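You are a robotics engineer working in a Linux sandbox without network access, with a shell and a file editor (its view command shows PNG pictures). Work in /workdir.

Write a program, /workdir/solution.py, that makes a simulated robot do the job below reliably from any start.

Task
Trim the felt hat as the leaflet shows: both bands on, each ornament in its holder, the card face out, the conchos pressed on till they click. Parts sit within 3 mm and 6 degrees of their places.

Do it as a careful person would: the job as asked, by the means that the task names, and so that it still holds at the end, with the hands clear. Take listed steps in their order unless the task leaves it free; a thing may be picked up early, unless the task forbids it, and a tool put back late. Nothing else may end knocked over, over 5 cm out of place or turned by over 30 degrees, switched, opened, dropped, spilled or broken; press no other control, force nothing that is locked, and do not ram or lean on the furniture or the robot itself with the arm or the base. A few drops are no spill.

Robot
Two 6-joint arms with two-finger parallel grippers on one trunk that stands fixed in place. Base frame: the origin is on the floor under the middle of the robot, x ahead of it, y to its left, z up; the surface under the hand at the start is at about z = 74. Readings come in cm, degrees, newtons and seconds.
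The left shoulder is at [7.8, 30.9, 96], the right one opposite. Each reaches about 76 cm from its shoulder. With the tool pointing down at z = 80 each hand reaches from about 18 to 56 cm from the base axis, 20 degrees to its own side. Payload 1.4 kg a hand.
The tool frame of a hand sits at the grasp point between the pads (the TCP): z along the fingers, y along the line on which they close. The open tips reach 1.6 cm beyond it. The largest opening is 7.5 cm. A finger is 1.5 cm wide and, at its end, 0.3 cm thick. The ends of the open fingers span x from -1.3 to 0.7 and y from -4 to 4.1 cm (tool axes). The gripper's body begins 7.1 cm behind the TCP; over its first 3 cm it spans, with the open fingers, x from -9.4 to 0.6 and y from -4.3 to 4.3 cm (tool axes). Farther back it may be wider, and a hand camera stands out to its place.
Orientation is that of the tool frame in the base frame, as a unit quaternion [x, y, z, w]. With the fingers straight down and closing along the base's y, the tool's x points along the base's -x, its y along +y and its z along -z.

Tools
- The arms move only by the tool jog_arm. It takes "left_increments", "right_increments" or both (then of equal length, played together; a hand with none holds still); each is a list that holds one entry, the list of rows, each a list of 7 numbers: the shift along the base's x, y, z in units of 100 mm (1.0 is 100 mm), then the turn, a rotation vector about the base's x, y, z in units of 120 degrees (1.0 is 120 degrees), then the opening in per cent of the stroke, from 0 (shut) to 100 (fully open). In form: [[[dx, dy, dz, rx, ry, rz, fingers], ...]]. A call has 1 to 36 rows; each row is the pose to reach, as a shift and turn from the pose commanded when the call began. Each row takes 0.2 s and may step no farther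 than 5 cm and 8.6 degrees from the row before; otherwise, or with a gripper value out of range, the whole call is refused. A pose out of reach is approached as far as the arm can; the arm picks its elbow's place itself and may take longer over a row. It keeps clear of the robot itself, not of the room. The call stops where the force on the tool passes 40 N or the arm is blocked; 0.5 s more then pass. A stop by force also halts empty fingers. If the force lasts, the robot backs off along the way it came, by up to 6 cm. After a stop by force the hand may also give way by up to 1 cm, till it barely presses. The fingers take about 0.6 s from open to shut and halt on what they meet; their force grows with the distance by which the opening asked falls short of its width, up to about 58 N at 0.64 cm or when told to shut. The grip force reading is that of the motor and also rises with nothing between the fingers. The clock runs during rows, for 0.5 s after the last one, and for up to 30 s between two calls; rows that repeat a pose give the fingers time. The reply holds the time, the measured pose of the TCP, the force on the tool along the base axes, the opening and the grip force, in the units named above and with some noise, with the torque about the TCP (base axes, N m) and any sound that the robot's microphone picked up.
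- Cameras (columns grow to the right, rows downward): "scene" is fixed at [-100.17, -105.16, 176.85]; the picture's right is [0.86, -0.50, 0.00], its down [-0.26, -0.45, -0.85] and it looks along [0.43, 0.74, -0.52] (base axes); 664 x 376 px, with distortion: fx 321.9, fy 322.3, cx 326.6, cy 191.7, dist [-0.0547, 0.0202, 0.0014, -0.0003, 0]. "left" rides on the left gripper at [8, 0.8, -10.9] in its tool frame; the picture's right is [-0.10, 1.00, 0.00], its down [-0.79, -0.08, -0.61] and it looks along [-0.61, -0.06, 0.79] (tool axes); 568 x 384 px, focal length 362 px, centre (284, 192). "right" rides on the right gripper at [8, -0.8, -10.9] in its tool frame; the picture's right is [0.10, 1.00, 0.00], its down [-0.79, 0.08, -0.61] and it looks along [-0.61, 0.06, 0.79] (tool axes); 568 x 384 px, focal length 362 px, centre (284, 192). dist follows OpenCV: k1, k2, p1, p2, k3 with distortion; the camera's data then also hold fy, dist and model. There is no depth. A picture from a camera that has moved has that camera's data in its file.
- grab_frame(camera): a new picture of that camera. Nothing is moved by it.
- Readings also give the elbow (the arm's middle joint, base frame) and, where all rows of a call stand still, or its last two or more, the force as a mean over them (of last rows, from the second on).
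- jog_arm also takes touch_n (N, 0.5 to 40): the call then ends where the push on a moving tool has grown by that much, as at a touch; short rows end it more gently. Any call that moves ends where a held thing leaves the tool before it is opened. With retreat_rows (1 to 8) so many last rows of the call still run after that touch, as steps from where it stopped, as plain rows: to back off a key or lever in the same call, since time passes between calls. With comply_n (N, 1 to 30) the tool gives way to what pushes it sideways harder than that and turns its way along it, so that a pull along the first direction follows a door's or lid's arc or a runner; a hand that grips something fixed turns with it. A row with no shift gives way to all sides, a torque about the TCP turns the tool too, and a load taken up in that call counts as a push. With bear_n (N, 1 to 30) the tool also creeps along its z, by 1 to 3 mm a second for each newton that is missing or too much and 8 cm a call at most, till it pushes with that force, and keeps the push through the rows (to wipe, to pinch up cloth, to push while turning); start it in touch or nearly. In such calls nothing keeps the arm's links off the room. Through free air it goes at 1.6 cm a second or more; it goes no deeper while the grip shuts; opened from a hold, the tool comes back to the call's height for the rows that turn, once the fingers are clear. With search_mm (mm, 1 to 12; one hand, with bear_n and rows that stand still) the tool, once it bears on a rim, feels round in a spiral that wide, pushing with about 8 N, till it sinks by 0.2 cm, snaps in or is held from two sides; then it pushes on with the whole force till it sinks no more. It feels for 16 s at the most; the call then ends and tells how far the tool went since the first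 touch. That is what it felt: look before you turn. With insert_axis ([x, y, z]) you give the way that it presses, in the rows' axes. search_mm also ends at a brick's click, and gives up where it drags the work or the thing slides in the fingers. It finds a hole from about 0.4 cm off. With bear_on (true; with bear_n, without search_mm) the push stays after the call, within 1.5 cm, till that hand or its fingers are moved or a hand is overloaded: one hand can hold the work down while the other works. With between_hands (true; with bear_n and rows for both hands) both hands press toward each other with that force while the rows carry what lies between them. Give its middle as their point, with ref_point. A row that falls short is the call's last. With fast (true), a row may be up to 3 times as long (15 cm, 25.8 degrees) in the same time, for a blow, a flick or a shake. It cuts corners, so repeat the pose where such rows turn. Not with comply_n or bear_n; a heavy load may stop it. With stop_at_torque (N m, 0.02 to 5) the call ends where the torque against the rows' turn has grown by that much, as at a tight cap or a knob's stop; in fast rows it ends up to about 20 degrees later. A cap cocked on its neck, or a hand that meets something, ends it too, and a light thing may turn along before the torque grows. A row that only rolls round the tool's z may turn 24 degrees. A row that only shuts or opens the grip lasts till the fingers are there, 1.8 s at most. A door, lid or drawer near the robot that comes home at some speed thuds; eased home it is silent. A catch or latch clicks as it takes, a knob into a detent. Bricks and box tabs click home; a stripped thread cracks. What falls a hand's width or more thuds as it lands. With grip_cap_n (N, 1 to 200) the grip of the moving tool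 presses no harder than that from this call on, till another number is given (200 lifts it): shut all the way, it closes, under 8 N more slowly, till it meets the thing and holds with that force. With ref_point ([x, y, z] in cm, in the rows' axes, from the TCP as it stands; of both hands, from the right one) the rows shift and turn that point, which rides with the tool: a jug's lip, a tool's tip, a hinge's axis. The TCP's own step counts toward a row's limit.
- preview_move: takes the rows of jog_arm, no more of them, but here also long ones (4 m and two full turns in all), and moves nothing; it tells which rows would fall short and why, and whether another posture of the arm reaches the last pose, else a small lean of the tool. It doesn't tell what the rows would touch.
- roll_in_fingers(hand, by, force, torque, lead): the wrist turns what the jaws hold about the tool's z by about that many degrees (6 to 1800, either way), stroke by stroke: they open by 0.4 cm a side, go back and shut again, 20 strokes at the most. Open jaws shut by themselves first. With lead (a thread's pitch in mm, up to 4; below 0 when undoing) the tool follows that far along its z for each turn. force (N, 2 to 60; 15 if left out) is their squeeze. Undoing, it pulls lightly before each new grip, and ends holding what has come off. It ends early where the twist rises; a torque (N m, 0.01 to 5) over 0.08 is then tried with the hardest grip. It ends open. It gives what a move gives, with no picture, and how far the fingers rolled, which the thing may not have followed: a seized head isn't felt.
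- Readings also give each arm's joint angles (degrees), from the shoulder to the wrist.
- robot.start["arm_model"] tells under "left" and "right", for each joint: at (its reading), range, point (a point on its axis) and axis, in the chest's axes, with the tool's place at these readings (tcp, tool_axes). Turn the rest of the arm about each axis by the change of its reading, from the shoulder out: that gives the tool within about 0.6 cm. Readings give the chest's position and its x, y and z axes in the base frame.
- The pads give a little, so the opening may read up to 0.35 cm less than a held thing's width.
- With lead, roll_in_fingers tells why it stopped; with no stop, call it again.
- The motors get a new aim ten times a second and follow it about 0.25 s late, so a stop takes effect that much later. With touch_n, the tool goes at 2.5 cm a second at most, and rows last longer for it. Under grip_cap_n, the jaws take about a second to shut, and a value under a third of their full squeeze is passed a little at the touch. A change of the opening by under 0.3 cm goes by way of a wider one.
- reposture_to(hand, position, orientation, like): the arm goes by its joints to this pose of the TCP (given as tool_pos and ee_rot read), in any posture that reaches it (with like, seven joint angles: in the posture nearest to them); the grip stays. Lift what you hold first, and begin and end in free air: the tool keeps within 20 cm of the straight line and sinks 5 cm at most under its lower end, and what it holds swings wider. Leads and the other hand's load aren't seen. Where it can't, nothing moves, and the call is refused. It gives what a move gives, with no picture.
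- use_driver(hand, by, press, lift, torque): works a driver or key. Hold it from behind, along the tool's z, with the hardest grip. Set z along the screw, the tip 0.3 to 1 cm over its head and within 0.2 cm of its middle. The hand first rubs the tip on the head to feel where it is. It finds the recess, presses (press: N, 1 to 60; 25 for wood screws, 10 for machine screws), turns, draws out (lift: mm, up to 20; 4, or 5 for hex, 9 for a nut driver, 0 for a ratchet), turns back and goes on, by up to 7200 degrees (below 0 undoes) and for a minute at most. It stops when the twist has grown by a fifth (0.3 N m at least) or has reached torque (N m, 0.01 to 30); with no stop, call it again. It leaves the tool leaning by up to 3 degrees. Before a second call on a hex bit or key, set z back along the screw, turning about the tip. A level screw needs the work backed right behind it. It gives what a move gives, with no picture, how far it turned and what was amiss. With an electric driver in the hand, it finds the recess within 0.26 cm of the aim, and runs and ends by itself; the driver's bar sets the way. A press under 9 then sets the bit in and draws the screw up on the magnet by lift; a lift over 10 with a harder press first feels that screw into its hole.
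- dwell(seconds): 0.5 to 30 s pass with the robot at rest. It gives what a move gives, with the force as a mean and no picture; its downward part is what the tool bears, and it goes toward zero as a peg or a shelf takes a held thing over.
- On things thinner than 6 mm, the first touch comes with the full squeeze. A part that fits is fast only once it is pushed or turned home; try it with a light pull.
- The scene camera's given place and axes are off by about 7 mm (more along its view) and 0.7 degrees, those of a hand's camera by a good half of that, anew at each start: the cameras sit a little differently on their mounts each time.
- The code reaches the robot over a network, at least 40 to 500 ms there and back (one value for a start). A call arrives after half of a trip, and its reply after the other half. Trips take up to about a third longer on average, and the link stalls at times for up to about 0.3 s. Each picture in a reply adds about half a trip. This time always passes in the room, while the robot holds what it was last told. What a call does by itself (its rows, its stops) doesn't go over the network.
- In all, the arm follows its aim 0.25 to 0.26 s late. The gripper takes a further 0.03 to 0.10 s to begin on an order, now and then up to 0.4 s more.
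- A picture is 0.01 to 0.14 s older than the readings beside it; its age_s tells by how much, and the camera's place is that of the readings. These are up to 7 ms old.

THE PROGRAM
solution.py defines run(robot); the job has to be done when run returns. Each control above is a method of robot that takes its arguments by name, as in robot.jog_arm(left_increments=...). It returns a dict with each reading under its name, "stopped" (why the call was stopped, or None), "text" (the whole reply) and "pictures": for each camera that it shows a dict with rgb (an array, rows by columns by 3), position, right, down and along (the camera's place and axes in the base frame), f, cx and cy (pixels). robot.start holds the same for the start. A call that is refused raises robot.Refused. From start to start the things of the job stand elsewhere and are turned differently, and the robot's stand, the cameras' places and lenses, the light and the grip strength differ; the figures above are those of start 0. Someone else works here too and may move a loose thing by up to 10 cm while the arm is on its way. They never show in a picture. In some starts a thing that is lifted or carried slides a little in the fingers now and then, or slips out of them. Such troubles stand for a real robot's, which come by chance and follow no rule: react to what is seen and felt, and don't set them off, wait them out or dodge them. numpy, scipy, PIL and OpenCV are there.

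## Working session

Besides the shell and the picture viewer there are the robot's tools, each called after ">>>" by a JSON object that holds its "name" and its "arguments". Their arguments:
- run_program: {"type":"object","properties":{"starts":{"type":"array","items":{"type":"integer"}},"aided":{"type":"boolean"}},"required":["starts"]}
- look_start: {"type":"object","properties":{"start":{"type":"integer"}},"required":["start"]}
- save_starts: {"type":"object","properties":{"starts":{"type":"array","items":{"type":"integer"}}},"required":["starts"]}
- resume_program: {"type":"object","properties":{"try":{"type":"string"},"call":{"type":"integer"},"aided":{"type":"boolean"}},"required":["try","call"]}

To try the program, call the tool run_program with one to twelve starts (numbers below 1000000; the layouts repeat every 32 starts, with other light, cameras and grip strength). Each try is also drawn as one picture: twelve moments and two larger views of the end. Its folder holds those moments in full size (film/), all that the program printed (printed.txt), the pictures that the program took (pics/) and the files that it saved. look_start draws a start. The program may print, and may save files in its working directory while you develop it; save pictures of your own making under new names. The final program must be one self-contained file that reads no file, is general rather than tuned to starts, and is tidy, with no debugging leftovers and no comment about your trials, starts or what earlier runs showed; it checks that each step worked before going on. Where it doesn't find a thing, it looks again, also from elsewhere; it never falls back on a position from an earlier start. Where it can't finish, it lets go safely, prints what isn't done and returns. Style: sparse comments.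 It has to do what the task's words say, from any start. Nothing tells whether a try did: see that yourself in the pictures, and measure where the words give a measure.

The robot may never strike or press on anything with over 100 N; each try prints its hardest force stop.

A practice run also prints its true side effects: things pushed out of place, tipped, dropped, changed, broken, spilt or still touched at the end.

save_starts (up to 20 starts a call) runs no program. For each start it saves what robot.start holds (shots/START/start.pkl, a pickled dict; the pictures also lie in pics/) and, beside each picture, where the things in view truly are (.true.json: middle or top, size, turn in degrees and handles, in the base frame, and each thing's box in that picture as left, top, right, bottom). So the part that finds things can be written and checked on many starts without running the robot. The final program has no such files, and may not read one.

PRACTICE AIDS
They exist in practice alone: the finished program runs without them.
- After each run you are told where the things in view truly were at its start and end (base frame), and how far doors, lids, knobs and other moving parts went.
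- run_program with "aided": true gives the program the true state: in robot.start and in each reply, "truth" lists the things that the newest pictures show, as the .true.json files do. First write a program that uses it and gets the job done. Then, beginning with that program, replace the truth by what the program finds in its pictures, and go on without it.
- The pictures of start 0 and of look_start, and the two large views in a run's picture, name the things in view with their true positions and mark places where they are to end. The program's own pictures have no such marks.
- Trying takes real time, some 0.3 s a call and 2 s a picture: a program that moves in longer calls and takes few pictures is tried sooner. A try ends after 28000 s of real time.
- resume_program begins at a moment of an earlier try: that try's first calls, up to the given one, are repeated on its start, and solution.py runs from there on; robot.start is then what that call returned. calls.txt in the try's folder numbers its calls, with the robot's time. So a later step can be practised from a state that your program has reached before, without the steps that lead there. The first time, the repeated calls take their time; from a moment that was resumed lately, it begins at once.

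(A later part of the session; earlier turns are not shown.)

```bash
cd /workdir && cat dev/src/10_geom.py dev/src/20_models.py
```

```text
"""Trim the felt hat: both bands, the card, three conchos, three picks, the feathers and the flower.

Lengths are in cm and angles in degrees. Each thing has an edge model. One Kalman filter fits these
to the hand cameras' pictures, and with them the arms' joint offsets and the cameras' mounts.
"""
import itertools

import cv2
import numpy as np
from scipy.spatial.transform import Rotation

TABLE = 74.0
HANDS = ('left', 'right')
DOWN = np.diag([-1.0, 1, -1, 1])


# ---------------------------------------------------------------- frames

def shift(x=0.0, y=0.0, z=0.0):
    T = np.eye(4)
    T[:3, 3] = x, y, z
    return T


def turn(axis, angle):
    i, j = {'x': (1, 2), 'y': (2, 0), 'z': (0, 1)}[axis]
    c, s = np.cos(np.radians(angle)), np.sin(np.radians(angle))
    T = np.eye(4)
    T[i, i], T[i, j], T[j, i], T[j, j] = c, -s, s, c
    return T


def frame(R, p):
    T = shift(*p)
    T[:3, :3] = R
    return T


def screw(d):
    return frame(cv2.Rodrigues(np.radians(d[3:]))[0], d[:3])


def gap(A, B):
    """Shift and rotation vector from pose B to pose A, in the axes that both are given in."""
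    return np.r_[A[:3, 3] - B[:3, 3], Rotation.from_matrix(A[:3, :3] @ B[:3, :3].T).as_rotvec(degrees=True)]


def moved(T, d):
    return shift(*(T[:3, 3] + d[:3])) @ screw(np.r_[0, 0, 0, d[3:]]) @ frame(T[:3, :3], (0, 0, 0))


def inv(T):
    return frame(T[:3, :3].T, -T[:3, :3].T @ T[:3, 3])


def carry(T, P):
    return np.asarray(P) @ T[:3, :3].T + T[:3, 3]


def unit(v):
    return v / (np.linalg.norm(v, axis=-1, keepdims=True) + 1e-12)


def heading(T):
    return np.degrees(np.arctan2(T[1, 0], T[0, 0]))


def wrap(angle):
    return (angle + 180) % 360 - 180


def flat(x, y, z, yaw):
    return shift(x, y, z) @ turn('z', yaw)


def aim(p, yaw=0.0, pitch=0.0):
    """A tool pose pointing down; its camera looks along yaw, and pitch lifts the fingers that way."""
    return flat(*p, yaw) @ turn('y', -pitch) @ DOWN


# ---------------------------------------------------------------- arm

BASE = {'left': np.array([6.0, 30, 96]), 'right': np.array([6.0, -30, 96])}
UPPER, FORE, BEND, WRIST = 26.4, np.hypot(24.5, 6), np.degrees(np.arctan2(6, 24.5)), 7.4
HAND = np.array([4.4, 0, 16.63])
LOWEST = np.array([-140, -88, 22, -88, -88, -118])
HIGHEST = np.array([140, 118, 172, 88, 88, 118])


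def links(hand, q):
    """Frames of the shoulder, the elbow, the two wrist joints and the tool."""
    shoulder = flat(*BASE[hand], q[0]) @ shift(x=2) @ turn('y', q[1])
    elbow = shoulder @ shift(z=UPPER) @ turn('y', q[2])
    wrist = elbow @ turn('y', -BEND) @ shift(z=FORE) @ turn('y', BEND + q[3])
    palm = wrist @ shift(z=WRIST) @ turn('y', -180) @ turn('x', q[4]) @ turn('z', q[5]) @ DOWN
    return shoulder, elbow, wrist, palm, palm @ shift(*HAND)


def forward(hand, q):
    return links(hand, q)[-1]


def inverse(hand, T):
    palm = T[:3, 3] - T[:3, :3] @ HAND - BASE[hand]
    swing = np.degrees(np.arctan2(palm[1], palm[0]))
    R = (turn('z', -swing) @ T @ DOWN)[:3, :3]
    pitch, roll, spin = np.degrees([np.arctan2(R[0, 2], R[2, 2]), np.arcsin(np.clip(-R[1, 2], -1, 1)),
                                    np.arctan2(R[1, 0], R[1, 1])])
    x = np.hypot(*palm[:2]) - 2 + WRIST * np.sin(np.radians(pitch))
    z = palm[2] + WRIST * np.cos(np.radians(pitch))
    cosine = (x * x + z * z - UPPER ** 2 - FORE ** 2) / (2 * UPPER * FORE)
    if abs(cosine) > 1:
        return None
    bend = np.arccos(cosine)
    lift = np.degrees(np.arctan2(x, z) - np.arctan2(FORE * np.sin(bend), UPPER + FORE * np.cos(bend)))
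    fold = np.degrees(bend) + BEND
    return np.array([swing, lift, fold, pitch + 180 - lift - fold, roll, spin])


def slack(q):
    return -99 if q is None else min((q - LOWEST).min(), (HIGHEST - q).min())


# ---------------------------------------------------------------- edge models

COLOUR = dict(table=(150, 108, 75), felt=(105, 95, 100), wood=(220, 180, 120), shade=(120, 85, 35),
              hat=(205, 180, 130), binding=(180, 138, 95), stud=(130, 90, 15), rim=(150, 95, 70),
              leather=(50, 24, 15), bore=(50, 28, 5), brass=(200, 160, 60), tube=(150, 90, 20),
              bead=(50, 180, 170), silver=(130, 115, 105), finger=(30, 30, 30), paper=(235, 230, 222),
              quill=(215, 205, 185), red=(165, 30, 30), teal=(25, 105, 100), pheasant=(120, 65, 25),
              stalk=(65, 65, 20), flower=(215, 180, 30), star=(160, 105, 20), heart=(195, 80, 120),
              daisy=(60, 110, 175), ground=(np.nan,) * 3)
UP = np.array([0.0, 0, 1])
TUBES = {'pheasant': (-10.49, -2.84, -17.7), 'teal': (-8.86, -5.66, -12.6), 'red': (-6.41, -7.77, -8.3),
         'flower': (-3.52, -9.06, -4), 'star': (6.18, -7.92, 7.4), 'heart': (9.02, -5.47, 12.7),
         'daisy': (10.66, -2.29, 18.4)}
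STUDS = np.array([(12.92, -4.44), (13.83, 0), (12.92, 4.44)])


def edge(P, T, left, right, facing=(0, 0, 0), also=(0, 0, 0), radius=0, weight=1):
    """Rows of point, tangent, left and right colour, two normals that must face the camera, a rod's radius, weight."""
    parts = np.broadcast_arrays(*map(np.atleast_2d, (P, unit(np.array(T, float)), COLOUR[left], COLOUR[right], facing, also)))
    return np.c_[np.hstack(parts), np.tile((radius, weight), (len(parts[0]), 1))]


def oval(a, b, z, n, x=0, y=0):
    t = (np.arange(n) + 0.5) * 2 * np.pi / n
    return np.c_[x + a * np.cos(t), y + b * np.sin(t), z + 0 * t], unit(np.c_[-a * np.sin(t), b * np.cos(t), 0 * t])


def line(points, n):
    points = np.array(points, float)
    steps = np.diff(points, axis=0)
    along = ((np.arange(n) + 0.5) / n)[:, None, None]
    return (points[:-1] + along * steps).reshape(-1, 3), unit(np.tile(steps, (n, 1)))


def sided(P, T, left, right, side):
    """A level edge that shows only from its right (1) or its left (-1)."""
    return edge(P, T, left, right, side * np.cross(T, UP))


def rod(P, T, radius, colour, ground='ground'):
    return np.vstack([edge(P, sign * np.array(T), colour, ground, radius=radius) for sign in (1, -1)])


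def ball(centre, radius, colour, n, lower_half=False):
    T = oval(1, 1, 0, n)[1]
    if lower_half:
        return edge(centre, T, colour, 'ground', 0.25 * np.cross(T, UP), radius=radius)
    return rod(centre, unit(T + np.outer(np.arange(n) % 2, UP)), radius, colour)


def crease(P, a, b, colour):
    """Where two faces with the normals a and b meet; it is an outline if just one of them shows."""
    return np.vstack([edge(P, np.cross(m, n), colour, 'ground', 30 * np.array(m), -30 * np.array(n)) for m, n in ((a, b), (b, a))])


def upright(outline):
    return [(x, 0, z) for x, z in outline]


def plate(outline, half, colour, n):
    P, T = line(upright(outline), n)
    return np.vstack([crease(P + (0, side * half, 0), (0, side, 0), np.cross(T, (0, -1, 0)), colour) for side in (1, -1)])


def stem(top):
    """Stems mirror their ground or lie in shade, so their edges may have any contrast."""
    return np.r_[rod(*line([(0, 0, 0.5), (0, 0, top)], 10), 0.19, 'ground'), rod((0, 0, 0.25), UP, 0.15, 'ground'),
                 ball((0, 0, 0.1), 0.1, 'ground', 16, True)]


def board_edges(top):
    return np.r_[
        edge(*line([(-11.72, 9, 0.86), (-11.72, -14.25, 0.86), (11.72, -14.25, 0.86), (11.72, 9, 0.86)], 20), 'felt', 'wood'),
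        sided(*line([(-12.5, 9, 0.8), (-12.5, -15, 0.8), (12.5, -15, 0.8), (12.5, 9, 0.8)], 20), 'wood', 'table', -1),
        sided(*line([(10.7, 10.56, 0.86), (-10.7, 10.56, 0.86)], 20), 'felt', 'shade', -1),
        sided(*line([(10.7, 10.56, top), (-10.7, 10.56, top)], 10), 'shade', 'wood', -1),
        edge(*line([(10.7, 13.01, top), (-10.7, 13.01, top)], 20), 'wood', 'table', (0, -1, -0.5))]


def curl(y):
    y = np.minimum(np.abs(y) / 14.41, 1)
    return 0.46 + 0.12 * y ** 2 + 1.15 * y ** 4 + 0.11 * y ** 8


def hat_edges(a=15.97, b=14.41, c=0.07, d=0.26, z=-0.25):
    P = oval(a, b, 0, 100)[0]
    P[:, 2] = curl(P[:, 1])
    T = np.roll(P, -1, 0) - np.roll(P, 1, 0)
    studs = [edge(*oval(0.56, 0.56, 0.56, 10, x, y), 'stud', 'hat') for x, y in STUDS]
    return np.vstack([edge(P, T, 'hat', 'binding', weight=0.2), *studs,
                      edge(P[::2] * (1 + c / a, 1 + d / b, 1) + (0, 0, z), T[::2], 'binding', 'table', radius=0.1, weight=0.2)])


def placed(edges, T):
    edges = edges.copy()
    edges[:, :3] = carry(T, edges[:, :3])
    for k in (3, 12, 15):
        edges[:, k:k + 3] = edges[:, k:k + 3] @ T[:3, :3].T
    return edges


def pocket_edges(w=2.29, i=1.99, s=0.145, f=0.38, lz=0.19, fz=1.79, bz=2.44):
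    rows = [sided(*line([(-2.1, s, bz), (2.1, s, bz)], 6), 'rim', 'leather', 1),
            sided(*line([(-2.1, -f, fz), (2.1, -f, fz)], 6), 'rim', 'leather', 1),
            sided(*line([(-1.9, -s, fz), (1.9, -s, fz)], 6), 'leather', 'rim', 1),
            sided(*line([(-2.1, -f, lz), (2.1, -f, lz)], 6), 'leather', 'ground', 1)]
    for side in (1, -1):
        for x, z, span, colours in ((w, bz, (0.25, 0.75), ('rim', 'leather')), (w, fz, (-0.3, 0.1), ('rim', 'leather')),
                                    (i, fz, (-0.08, 0.08), ('leather', 'rim'))):
            rows.append(sided(*line([(x * side, y, z) for y in span[::side]], 3), *colours, 1))
        rows += [crease(line([(w * side, -f, 0.3), (w * side, -f, 1.5)], 4)[0], (0, -1, 0), (side, 0, 0), 'leather'),
                 crease(line([(w * side, -f, lz), (w * side, 0.4, lz)], 3)[0], (0, 0, -1), (side, 0, 0), 'leather'),
                 edge(*line([(1.9 * side, -s, fz), (-1.9 * side, -s, fz)][::-side], 4), 'leather', 'rim', (0.17 * side, 0, 0))]
    return np.vstack(rows)


def leather_edges(px=0.645, py=-9.44, pa=1, tr=0.5, tb=0.18, br=0.34, tz=2.8, **pocket):
    rows = [sided(*oval(9.52, 8.16, 2.87, 70), 'leather', 'rim', -1),
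            sided(*oval(9.52, 8.16, 2.87, 50), 'ground', 'rim', 1),
            sided(*oval(9.9, 8.54, 2.87, 50), 'rim', 'ground', -1),
            sided(*oval(9.82, 8.46, 0, 40), 'ground', 'leather', -1),
            placed(pocket_edges(**pocket), flat(px, py, 0, pa))]
    for x, y, _ in TUBES.values():
        P, T = oval(tr, tr, tb, 8, x, y)
        rows += [edge(*oval(br, br, tz, 10, x, y), 'bore', 'brass'), edge(P, T, 'tube', 'ground', 0.3 * np.cross(T, UP)),
                 rod(*line([(x, y, 0.3), (x, y, 2.5)], 4), tr, 'tube')]
    return np.vstack(rows)


def bead_edges(r=0.34, a=9.97, b=8.59, e=0.035):
    t = np.radians(np.arange(0, 360, 5))
    t += e * np.sin(2 * t)
    P, T = np.c_[a * np.cos(t), b * np.sin(t), 0 * t], unit(np.c_[-a * np.sin(t), b * np.cos(t), 0 * t])
    silver = np.arange(72) % 6 == 0
    joints = [edge(P[silver] + 0.42 * side * T[silver] + 0.1 * across * np.cross(T[silver], UP), side * np.cross(T[silver], UP), 'bead', 'silver')
              for side in (1, -1) for across in (1, -1)]
    return np.vstack([rod(P[~silver], T[~silver], r, 'bead'), *joints])


def feather_edges(colour, length):
    t, width = (0.04, 0.1, 0.2, 0.35, 0.5, 0.65, 0.8, 0.92, 1), (0.55, 0.8, 1.05, 1.22, 1.24, 1.12, 0.85, 0.5, 0.1)
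    half = np.c_[width, 3.7 + (length - 3.7) * np.array(t)]
    vane = plate(np.r_[half, half[::-1] * (-1, 1)], 0.06, colour, 2)
    shaft = rod(*line([(0, 0, 4.2), (0, 0, length)], 14), 0.09, 'quill', colour)
    shafts = [np.c_[shaft[:, :12], np.tile((0, 0.6 * side, 0), (len(shaft), 1)), shaft[:, 15:]] for side in (1, -1)]
    return np.r_[vane, *shafts, stem(3.7)]


def rosette(points, outer, inner):
    k = np.arange(2 * points + 1)
    r, t = np.where(k % 2, inner, outer), k * np.pi / points
    return np.c_[-r * np.sin(t), 6.65 + r * np.cos(t)]


def heart():
    half = np.array([(0, 5.6), (0.45, 6.05), (0.9, 6.55), (1.03, 7), (0.85, 7.35), (0.5, 7.42), (0.15, 7.2)])
    return np.r_[half, half[::-1] * (-1, 1)]


def card_edges():
    rows = [plate([(-1.9, 0), (1.9, 0), (1.9, 6), (-1.9, 6), (-1.9, 0)], 0.05, 'ground', 8)]
    rows += [crease([(1.9 * side, 0, 0)] * 3, (0, 0, -1), (side, 0, 0), 'paper') for side in (1, -1)]
    for x, z, w, h, n in ((0, 3, 1.03, 1.4, 5), (-1.35, 5.42, 0.2, 0.28, 1)):
        P, T = line(upright([(x, z - h), (x + w, z), (x, z + h), (x - w, z), (x, z - h)]), n)
        rows.append(edge(P - (0, 0.05, 0), T, 'red', 'paper', (0, -0.6, 0)))
    return np.vstack(rows)


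def concho_edges(r=1.2, h=0.6, s=0.55, z=0.85):
    return np.r_[edge(*oval(s, s, z, 20), 'bead', 'silver', UP), sided(*oval(r, r, h, 24), 'ground', 'ground', -1),
                 sided(*oval(r, r, 0, 24), 'ground', 'ground', 1)]


def leaflet_edges():
    return edge(*line([(-21, -2, 21), (-21, -9.6, 0.1), (21, -9.6, 0.1), (21, -2, 21)], 30), 'paper', 'ground', (0, -1, 0.3))


def finger_edges(opening):
    outline = [(0.79, 0.16, 1.16), (0.81, 0.62, -1.5), (0.84, 2.06, -5)]
    back = [(-3.48, 0, -2.5), (-0.39, -0.15, 0.96), (0.79, -0.11, 1.16)]
    rows = []
    for side in (1, -1):
        for points, n in ((outline, 10), ([back[2], outline[0]], 3), (back, 6))[:3 if opening > 5 else 2]:
            points = (np.array(points) + (0, opening / 2, 0)) * (1, side, 1)
            rows.append(edge(*line(points[::-side], n), 'finger', 'felt'))
    return np.vstack(rows)
```

```bash
cd /workdir && cat dev/src/25_shapes.py dev/src/30_vision.py dev/src/35_scene.py
```

```text
# ---------------------------------------------------------------- solids, as signed distances

def box(P, low, high):
    d = np.maximum(np.subtract(low, P), P - high)
    return np.linalg.norm(np.maximum(d, 0), axis=-1) + np.minimum(d.max(-1), 0)


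def off_oval(P, a, b):
    x, y = P[..., 0] + 1e-6, P[..., 1]
    r = np.hypot(x / a, y / b)
    return (r - 1) * r / np.hypot(x / a ** 2, y / b ** 2)


def slab(side, P, low, high):
    up = np.maximum(low - P[..., 2], P[..., 2] - high)
    return np.hypot(np.maximum(side, 0), np.maximum(up, 0)) + np.minimum(np.maximum(side, up), 0)


def hat_solid(P):
    taper = np.interp(P[..., 2], (0.5, 9, 10, 10.7, 11.2), (0, 0.9, 1.05, 1.4, 2))
    return np.minimum(slab(off_oval(P, 16.1, 14.7), P, 0, curl(P[..., 1])), slab(off_oval(P, 9.7, 8.35) + taper, P, 0, 11.2))


def board_solid(top):
    return lambda P: np.minimum(box(P, (-12.5, -15, 0), (12.5, 15, 0.85)), box(P, (-11.7, 10.55, 0), (11.7, 13, top)))


def pick_board_solid(P):
    Q = np.abs(P - (0, -4.5, 0))
    blocks = np.minimum(box(Q, (7.6, -1, 0), (11.7, 0.55, 1.7)), box(Q, (-1, 6.2, 0), (0.55, 10.3, 1.7)))
    return np.minimum(board_solid(3.0)(P), blocks)


def leather_solid(P):
    tubes = np.min([np.hypot(P[..., 0] - x, P[..., 1] - y) for x, y, _ in TUBES.values()], 0) - 0.55
    wall = np.abs(off_oval(P, 10.01, 8.65) + 0.105 * np.clip(P[..., 2], 0, 3)) - 0.19
    return np.minimum(slab(np.minimum(wall, tubes), P, 0, 2.8), box(P, (-1.67, -9.78, 0.2), (2.87, -8.6, 2.3)))


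def bead_solid(P):
    return np.hypot(off_oval(P, 9.97, 8.61), P[..., 2]) - 0.4


def ornament_solid(neck, width, depth, length):
    return lambda P: np.minimum(box(P, (-width, -depth, neck), (width, depth, length)),
                                slab(np.hypot(P[..., 0], P[..., 1]) - 0.08, P, 0, neck))


def concho_solid(P):
    return slab(np.hypot(P[..., 0], P[..., 1]) - 1.2, P, 0, 0.8)


def leaflet_solid(P):
    lean = (np.abs(P[..., 1]) - 9.7) * 0.94 + P[..., 2] * 0.34
    return np.maximum(np.maximum(lean, np.abs(P[..., 0]) - 21), P[..., 2] - 26.5)


def robot_solid(P):
    """The platform and the shoulders, with the margin that the robot keeps from them."""
    shoulders = slab(np.hypot(P[..., 0] - 6, np.abs(P[..., 1]) - 30) - 6, P, 0, 103)
    return np.minimum(box(P, (-30, -38, 0), (14, 38, 85)), shoulders) - 2.7


class Kind:
    """A thing's edges, its solid, balls that stand for it while it is carried, and the edge points that prove it."""

    def __init__(self, edges, solid, points=((0, 0, 0),), radius=0.2, enough=40):
        self.edges, self.solid, self.enough = edges, solid, enough
        self.balls = np.c_[points, np.full(len(points), radius)]
        self.middle = (edges[:, :3].min(0) + edges[:, :3].max(0)) / 2
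        self.extent = np.linalg.norm(edges[:, :3] - self.middle, axis=1).max() + 1.5


def ornament(edges, neck, width, depth, length):
    points = [(x, 0, z) for z in np.arange(0.2, length, 0.9) for x in ((0,) if z < neck else (0.2 - width, 0, width - 0.2))]
    kind = Kind(np.vstack(edges), ornament_solid(neck, width, depth, length), points, enough=14)
    kind.width, kind.depth, kind.length = width, depth, length
    return kind


FEATHERS = {'red': 13.2, 'teal': 14.3, 'pheasant': 15.6}
PICKS = {'star': rosette(5, 1.17, 0.62), 'heart': heart(), 'daisy': rosette(8, 1.08, 0.85)}
CONCHOS = ('concho 1', 'concho 2', 'concho 3')
KINDS = {
    'hat': Kind(hat_edges(), hat_solid),
    'leather band': Kind(leather_edges(), leather_solid,
                         np.r_[oval(10, 8.65, 0.2, 24)[0], [(1.03 * x, 1.03 * y, 0.4) for x, y, _ in TUBES.values()]]),
    'bead band': Kind(bead_edges(), bead_solid, oval(9.97, 8.61, 0, 24)[0], 0.4),
    'feather board': Kind(board_edges(3.82), board_solid(3.8)),
    'pick board': Kind(board_edges(3.02), pick_board_solid),
    'leaflet': Kind(leaflet_edges(), leaflet_solid, enough=25),
    'card': ornament([card_edges()], 0, 1.9, 0.05, 6),
    'flower': ornament([ball((0, 0, 10), 1.08, 'flower', 10), stem(8.8)], 9, 1.05, 1.05, 11),
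    **{name: ornament([feather_edges(name, length)], 4.2, 1.2, 0.1, length) for name, length in FEATHERS.items()},
    **{name: ornament([plate(outline, 0.28, name, 2), stem(5.5)], 5.7, 1.05, 0.3, outline[:, 1].max())
       for name, outline in PICKS.items()},
    **{name: Kind(concho_edges(), concho_solid, oval(0.8, 0.8, 0.4, 6)[0], 0.4, 10)
       for name in CONCHOS}}
RACKS = {'red': ('feather board', -8.7), 'pheasant': ('feather board', -2.9), 'flower': ('feather board', 2.9),
         'teal': ('feather board', 8.7), 'card': ('pick board', -8.7), 'heart': ('pick board', -2.9),
         'daisy': ('pick board', 2.9), 'star': ('pick board', 8.7)}
SEATS = {'leather band': ('hat', shift(z=0.47)), 'bead band': ('hat', shift(z=3.72)),
         'card': ('leather band', flat(0.645, -9.44, 0.25, 1)),
         **{name: ('leather band', flat(x, y, 0.25, yaw)) for name, (x, y, yaw) in TUBES.items()}}


# ---------------------------------------------------------------- vision

class Picture:
    def __init__(self, hand, data, q, opening):
        self.hand, self.q, self.opening = hand, q, opening
        self.focal, self.centre = data['f'], np.array([data['cx'], data['cy']]) - 0.5
        self.rgb = cv2.GaussianBlur(np.asarray(data['rgb'], np.float32), (0, 0), 0.6)
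        self.backdrop = cv2.medianBlur(np.ascontiguousarray(data['rgb'], np.uint8), 21)
        self.size = np.array(self.rgb.shape[1::-1])
        self.slopes, self.free = {}, None

    def project(self, Q):
        return Q[..., :2] / np.maximum(Q[..., 2:], 1) * self.focal + self.centre

    def look_up(self, image, u):
        u = np.clip(np.rint(u).astype(int), 0, self.size - 1)
        return image[u[..., 1], u[..., 0]]

    def turquoise_spots(self):
        """Centres and radii of the round turquoise patches."""
        red, green, blue = np.moveaxis(np.log(self.rgb + 10), 2, 0)
        mask = ((green + blue) / 2 - red > 0.3) & (blue - green < 0.25) & (green - blue < 0.5)
        _, _, stats, centres = cv2.connectedComponentsWithStats(mask[:330].astype(np.uint8))
        return [(centre, np.sqrt(area / np.pi)) for (_, _, w, h, area), centre in zip(stats[1:], centres[1:])
                if area > max(12, 0.5 * w * h) and max(w, h) < 2.2 * min(w, h)]

    def response(self, edges, u, normal, blur):
        """How well the blurred picture's slopes at the pixels u agree with these edges."""
        if blur not in self.slopes:
            smooth = cv2.GaussianBlur(np.log(self.rgb + 10), (0, 0), blur)
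            self.slopes[blur] = np.stack([cv2.Sobel(smooth, -1, 1, 0), cv2.Sobel(smooth, -1, 0, 1)], 2) * blur / 3.2
        side = np.where(np.isnan(edges[:, 6:7]), -6, 6)
        ground = self.look_up(self.backdrop, (u[:1] if u.ndim > normal.ndim else u) + side * normal)
        slopes = self.look_up(self.slopes[blur], u)
        across = slopes[..., 0, :] * normal[..., :1] + slopes[..., 1, :] * normal[..., 1:]
        along = slopes[..., 0, :] * normal[..., 1:] - slopes[..., 1, :] * normal[..., :1]
        any_contrast = np.isnan(edges[:, 6:12]).all(1)
        expected = np.where(any_contrast[:, None], unit(across), contrast(edges, ground, ground))
        value = (across * expected).sum(-1) - 0.5 * np.abs((along * expected).sum(-1))
        return np.where(any_contrast, 0.3 * np.tanh(value / 0.15), np.clip(value, -0.2, 0.4))

    def find_edges(self, edges, u, normal, reach, floor=0):
        """Offset along each normal to the nearest strong edge of the expected colours, and its strength."""
        steps = np.arange(-reach - 2, reach + 3.0)
        at = (u + steps[:, None, None] * normal).astype(np.float32)
        profile = cv2.remap(self.rgb, at[..., 0], at[..., 1], cv2.INTER_LINEAR, borderMode=cv2.BORDER_REPLICATE)
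        profile = np.maximum(profile, floor * profile.max(0))
        level = cv2.blur(profile, (1, 7))[2:-2] + 10
        rise, expected = profile[2:] - profile[:-2], contrast(edges, profile[:-4], profile[4:])
        before, here, after = ((rise[k:len(rise) - 2 + k] / level * expected).sum(2) for k in range(3))
        strength = here * (here >= before) * (here >= after) * likeness(edges, profile[:-4], profile[4:])
        best = (strength * np.exp(-0.5 * (steps[2:-2, None] / (0.7 * reach)) ** 2)).argmax(0)
        a, b, c, strength = (x[best, np.arange(len(u))] for x in (before, here, after, strength))
        return steps[2:-2][best] + np.clip(0.5 * (a - c) / np.minimum(a - 2 * b + c, -1e-6), -0.5, 0.5), strength


def hue(rgb):
    logs = np.log(rgb + 10.0)
    return logs - logs.mean(-1, keepdims=True)


def contrast(edges, left, right):
    """The direction in which the log colour changes over each edge; the picture's colours stand in for the ground."""
    left, right = (np.where(np.isnan(own), seen, own) for own, seen in ((edges[:, 6:9], left), (edges[:, 9:12], right)))
    change = np.log((right + 10.0) / (left + 10.0))
    return unit(change - 0.5 * np.isnan(edges[:, 6:12]).any(1, keepdims=True) * change.mean(-1, keepdims=True))


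def likeness(edges, left, right):
    """For outlines against the ground: whether the inner side is nearer to the thing's hue than the outer one."""
    flipped = np.isnan(edges[:, 6:7])
    own = hue(np.where(flipped, edges[:, 9:12], edges[:, 6:9]))
    inner, outer = (np.linalg.norm(hue(np.where(flipped, b, a)) - own, axis=-1) for a, b in ((left, right), (right, left)))
    return np.where(np.isnan(edges[:, 6]) != np.isnan(edges[:, 9]), np.exp(-(inner / (0.45 + 0.6 * outer)) ** 4), 1)


def sight(edges, eye, picture):
    """For a camera at the pose eye in a model's frame: its edge points' pixels, normals and Jacobians."""
    P, T = edges[:, :3], edges[:, 3:6]
    P = P + edges[:, 18:19] * unit(np.cross(P - eye[:3, 3], T))
    Q = carry(inv(eye), P)
    depth = np.maximum(Q[:, 2:], 1)
    G = np.stack([eye[:3, k] - Q[:, k:k + 1] / depth * eye[:3, 2] for k in (0, 1)], 1) * (picture.focal / depth)[:, None]
    tangent = unit((G * T[:, None]).sum(2))
    J = np.concatenate([G, np.radians(np.cross(P[:, None], G))], 2)
    return picture.project(Q), np.c_[-tangent[:, 1], tangent[:, 0]], J


def faces(edges, ray):
    return np.all([((normal * ray).sum(-1) > 0.12) | ~normal.any(1) for normal in (edges[:, 12:15], edges[:, 15:18])], 0)


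MOUNT = {'left': shift(8.0, 0.79, -10.87) @ turn('z', 95.58) @ turn('x', -37.74),
         'right': shift(8.02, -0.78, -10.96) @ turn('z', 84.44) @ turn('x', -37.77)}
PLAY = np.array([0.15, 0.18, 0.15, 0.25, 0.35, 0.25])
FINGER_TIP = np.array([(0.8, 0.16, 1.2), (0.8, -0.1, 1.2), (-0.4, -0.15, 1), (-3.5, 0, -2.5), (0.8, 0.62, -1.5)])
FINGER_ROOT = np.array([(0.8, 0.62, -1.5), (0.8, 0, -1.5), (-3.5, 0, -2.5), (-8, 0.3, -7), (0.8, 2.6, -6.3)])
LYING = (1.0, 1.0, 0.02, 0.05, 0.05, 5)


class Scene:
    """What is known of the arms and the things. A pose is kept in the frame of the hand or thing that bears it."""

    def __init__(self):
        self.value, self.slot, self.cov = {}, {}, np.zeros((0, 0))
        self.bearer, self.joints = {}, {}
        for hand in HANDS:
            self.assume((hand, 'offset'), np.zeros(6), (1.1, 1.4, 1.4, 1.8, 1.8, 2))
            self.assume((hand, 'play'), np.zeros(6), PLAY)
            self.assume((hand, 'mount'), MOUNT[hand], (0.22, 0.25, 0.45, 0.25, 0.25, 0.25))

    def copy(self):
        other = Scene.__new__(Scene)
        other.__dict__ = {key: value.copy() for key, value in self.__dict__.items()}
        return other

    def adopt(self, other):
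        self.__dict__ = other.__dict__

    def assume(self, key, value, spread, pivot=(0, 0, 0)):
        if key not in self.slot:
            self.slot[key] = slice(len(self.cov), len(self.cov) + 6)
            self.cov = np.pad(self.cov, (0, 6))
        self.value[key] = value
        self.cov[self.slot[key]] = self.cov[:, self.slot[key]] = 0
        self.doubt(key, spread, pivot)

    def doubt(self, key, spread, pivot=(0, 0, 0)):
        root = np.eye(6)
        root[:3, 3:] = np.radians(np.cross(pivot, np.eye(3))).T
        self.cov[self.slot[key], self.slot[key]] += (root * np.square(spread)) @ root.T

    def put(self, name, pose, spread=LYING, bearer=None, pivot=(0, 0, 0)):
        self.assume(name, pose, spread, pivot)
        self.bearer[name] = bearer

    def hand_over(self, name, bearer, spread):
        """Give a thing to another bearer without losing what is known of its place."""
        keys = self.chain(name) + self.chain(bearer)
        pose = inv(self[bearer]) @ self[name]
        A = self.sensitivity(keys, lambda: inv(self[name]) @ self[bearer])
        slot = self.slot[name]
        self.cov[slot] = A @ self.cov
        self.cov[:, slot] = self.cov @ A.T
        self.value[name], self.bearer[name] = pose, bearer
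        self.doubt(name, spread)

    def forget(self, name):
        self.bearer.pop(name, None)

    def __contains__(self, name):
        return name in self.bearer

    def __getitem__(self, name):
        if name in HANDS:
            return forward(name, self.joints[name] + self.error(name))
        return self[self.bearer[name]] @ self.value[name] if name else np.eye(4)

    def chain(self, name):
        if name in HANDS:
            return [(name, 'offset'), (name, 'play')]
        return [name] + self.chain(self.bearer[name]) if name in self else []

    def error(self, hand):
        return self.value[hand, 'offset'] + self.value[hand, 'play']

    def camera(self, hand):
        return self[hand] @ self.value[hand, 'mount']

    def advance(self, hand, q):
        """The part of the joints' error that depends on posture fades as the arm moves."""
        keep = np.exp(-np.abs(q - self.joints.get(hand, q)).max() / 25 - 0.03)
        play = self.slot[hand, 'play']
        self.joints[hand] = q
        self.value[hand, 'play'] = keep * self.value[hand, 'play']
        self.cov[play] *= keep
        self.cov[:, play] *= keep
        self.doubt((hand, 'play'), PLAY * np.sqrt(1 - keep ** 2))

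    def step(self, key, d):
        value = self.value[key]
        self.value[key] = value @ screw(d) if value.ndim == 2 else value + d

    def distance(self, P, skip=(), within=4):
        """Signed distance to the room and the things that no hand holds; true only up to within."""
        d = np.minimum(P[..., 2] - TABLE, robot_solid(P))
        for name, bearer in self.bearer.items():
            if bearer not in HANDS and name not in skip:
                kind, Q = KINDS[name], carry(inv(self[name]), P)
                near = ((Q - kind.middle) ** 2).sum(-1) < (kind.extent + within) ** 2
                if near.any():
                    d[near] = np.minimum(d[near], kind.solid(Q[near]))
        return d

    def clear_line(self, eye, target, skip=(), margin=0.1):
        return self.distance(target + unit(eye - target) * np.geomspace(0.6, 14, 24)[:, None], skip).min() > margin

    def eye(self, name, hand):
        return self.value[hand, 'mount'] if name == 'fingers' else inv(self[name]) @ self.camera(hand)

    def sensitivity(self, keys, view):
        """How the state moves a thing, in its own frame, relative to the pose that view() gives in that frame."""
        before, A = view(), np.zeros((6, len(self.cov)))
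        for key in set(keys):
            value = self.value[key]
            for k in range(6):
                self.step(key, np.eye(6)[k] * 1e-4)
                T = before @ inv(view())
                A[:, self.slot[key].start + k] = 1e4 * np.r_[T[:3, 3], np.degrees([T[2, 1], T[0, 2], T[1, 0]])]
                self.value[key] = value
        return A

    def seen_motion(self, name, hand):
        return self.sensitivity(self.chain(name) + self.chain(hand) + [(hand, 'mount')], lambda: self.eye(name, hand))

    def free_pixels(self, picture):
        if picture.free is None:
            mask = np.ones(picture.size[::-1], np.uint8)
            mask[300:] = mask[:2] = mask[:, :2] = mask[:, -2:] = 0
            for side, part in itertools.product((1, -1), (FINGER_TIP, FINGER_ROOT)):
                Q = carry(inv(self.value[picture.hand, 'mount']), (part + (0, picture.opening / 2, 0)) * (1, side, 1))
                cv2.fillConvexPoly(mask, cv2.convexHull(picture.project(Q).astype(np.int32)), 0)
            picture.free = cv2.erode(mask, np.ones((7, 7), np.uint8)) > 0
        return picture.free

    def in_view(self, name, picture, eye):
        if name == 'fingers':
            return finger_edges(picture.opening)
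        edges = KINDS[name].edges
        ray = unit(eye[:3, 3] - edges[:, :3])
        seen = picture.look_up(self.free_pixels(picture), picture.project(carry(inv(eye), edges[:, :3])))
        seen &= faces(edges, ray) & (np.abs((ray * edges[:, 3:6]).sum(1)) < 0.985)
        edges, ray = edges[seen], ray[seen]
        P = edges[:, :3] + edges[:, 18:19] * unit(np.cross(edges[:, 3:6], ray))
        P = P[:, None] + ray[:, None] * np.geomspace(0.35, 16, 22)[:, None]
        others = self.distance(carry(self.camera(picture.hand) @ inv(eye), P), [name], 0)
        return edges[np.minimum(others, KINDS[name].solid(P)).min(1, initial=1) > -0.08]

    def track(self, name, picture):
        """Fit a thing to a picture. Returns how many of its edge points were found, and how many should show."""
        hand = picture.hand
        self.advance(hand, picture.q)
        start = self.eye(name, hand)
        edges = self.in_view(name, picture, start)
        if len(edges) < 8:
            return 0, 0
        A = self.seen_motion(name, hand)
        S = A @ self.cov @ A.T + 1e-8 * np.eye(6)
        u, normal, J = sight(edges, start, picture)
        blur = np.sqrt(np.einsum('mij,jk,mik->m', J, S, J).mean())
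        move, reach = np.zeros(6), (3, 2, 2)
        if blur > 2:
            draws = np.random.default_rng(0).standard_normal((1200, 6))
            root, best, some = np.linalg.cholesky(S), np.zeros(6), slice(0, None, len(edges) // 90 + 1)
            for scale, smooth in ((1.2, 3), (0.4, 2), (0.15, 1.2)):
                z = np.r_[[best], best + draws * scale]
                score = picture.response(edges[some], u[some] + np.einsum('mij,kj->kmi', J[some], z @ root.T), normal[some], smooth).sum(1)
                best = z[(score - 0.1 * (z * z).sum(1)).argmax()]
            move, reach = root @ best, (6, 4, 3, 2, 2)
            edges = self.in_view(name, picture, inv(screw(move)) @ start)
            if len(edges) < 8:
                return 0, 0
        prior, trust = np.linalg.inv(S), edges[:, 19] / (1 + edges[:, 19].sum() / 60)
        for pixels in reach:
            u, normal, J = sight(edges, inv(screw(move)) @ start, picture)
            miss, strength = picture.find_edges(edges, u, normal, pixels, 0.65 * (name == 'hat'))
            J = (J * normal[..., None]).sum(1)
            d = np.zeros(6)
            for _ in range(3):
                weight = trust * (strength > 0.08) / (1 + ((miss - J @ d) / max(pixels / 4, 0.7)) ** 2)
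                information = J.T @ (J * weight[:, None])
                d = np.linalg.solve(information + prior, J.T @ (weight * miss) - prior @ move)
            move = gap(screw(move) @ screw(d), np.eye(4))
        found = int(((strength > 0.08) & (np.abs(miss - J @ d) < 0.9)).sum())
        if found >= max(6, 0.45 * len(edges)) and move @ prior @ move < 30:
            self.absorb(name, hand, inv(screw(move)) @ start, information)
            return found, len(edges)
        return 0, len(edges)

    def absorb(self, name, hand, eye, information):
        for _ in range(2):
            A = self.seen_motion(name, hand)
            gain = self.cov @ A.T
            S = A @ gain + 1e-8 * np.eye(6)
            d = gain @ np.linalg.solve(S, gap(self.eye(name, hand) @ inv(eye), np.eye(4)))
            for key, slot in self.slot.items():
                self.step(key, d[slot])
        self.cov = self.cov - gain @ np.linalg.solve(np.eye(6) + information @ S, information) @ gain.T
        self.cov = (self.cov + self.cov.T) / 2

    def watch(self, picture, first=()):
        """Fit every thing that a picture shows, the best-defined ones first."""
        self.advance(picture.hand, picture.q)
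        names = [name for name, bearer in self.bearer.items() if bearer not in HANDS or name in first]
        worth = {name: self.in_view(name, picture, self.eye(name, picture.hand))[:, 19].sum() for name in names}
        counts = {name: self.track(name, picture) for name in sorted(names, key=lambda name: -worth[name]) if worth[name]}
        for name in [name for name, (found, expected) in counts.items() if expected and not found]:
            counts[name] = self.track(name, picture)
        return {name: counts.get(name, (0, 0)) for name in self.bearer}

    def guesses(self, name, picture, centre, radius, yaws):
        """The poses on a grid that fit a picture best."""
        self.advance(picture.hand, picture.q)
        camera, free = self.camera(picture.hand), self.free_pixels(picture)
        edges = KINDS[name].edges
        edges = edges[np.random.default_rng(0).permutation(len(edges))[:90]]
        steps = np.arange(-radius, radius + 0.1, 0.9)
        places = np.array([(x, y, 0) for x in steps for y in steps]) + centre
        scores = []
        for yaw in yaws:
            R = turn('z', yaw)
            P = carry(R, edges[:, :3]) + places[:, None]
            T, ray = carry(R, edges[:, 3:6]), unit(camera[:3, 3] - P)
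            Q = carry(inv(camera), P + edges[:, 18:19] * unit(np.cross(T, ray)))
            u = picture.project(Q)
            tangent = unit(picture.project(Q + 0.01 * T @ camera[:3, :3]) - u)
            seen = picture.look_up(free, u) & faces(edges, ray @ R[:3, :3])
            scores.append((picture.response(edges, u, tangent[..., ::-1] * (-1, 1), 3) * seen).sum(1))
        scores, best = np.array(scores), []
        for _ in range(4):
            k, m = np.unravel_index(scores.argmax(), scores.shape)
            best.append((scores[k, m], flat(*places[m], yaws[k])))
            scores[np.ix_(np.abs(wrap(np.array(yaws) - yaws[k])) < 20, np.linalg.norm(places - places[m], axis=1) < 3)] = -9
        return best

    def locate(self, name, pictures, centre, radius, yaws, spread=LYING):
        """Search the pictures for a thing that lies at the height of centre."""
        guesses = [(score, pose, k) for k, picture in enumerate(pictures)
                   for score, pose in self.guesses(name, picture, centre, radius, yaws)]
        best, most = None, KINDS[name].enough
        for _, pose, k in sorted(guesses, key=lambda guess: -guess[0])[:8]:
            trial = self.copy()
            trial.put(name, pose, spread)
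            counts = np.array([trial.track(name, picture) for picture in pictures[k:] + pictures[:k]])
            merit = 1.5 * counts[:, 0].sum() - 0.5 * counts[:, 1].sum()
            if merit > most:
                best, most = trial, merit
        if best:
            self.adopt(best)
        return best is not None
```

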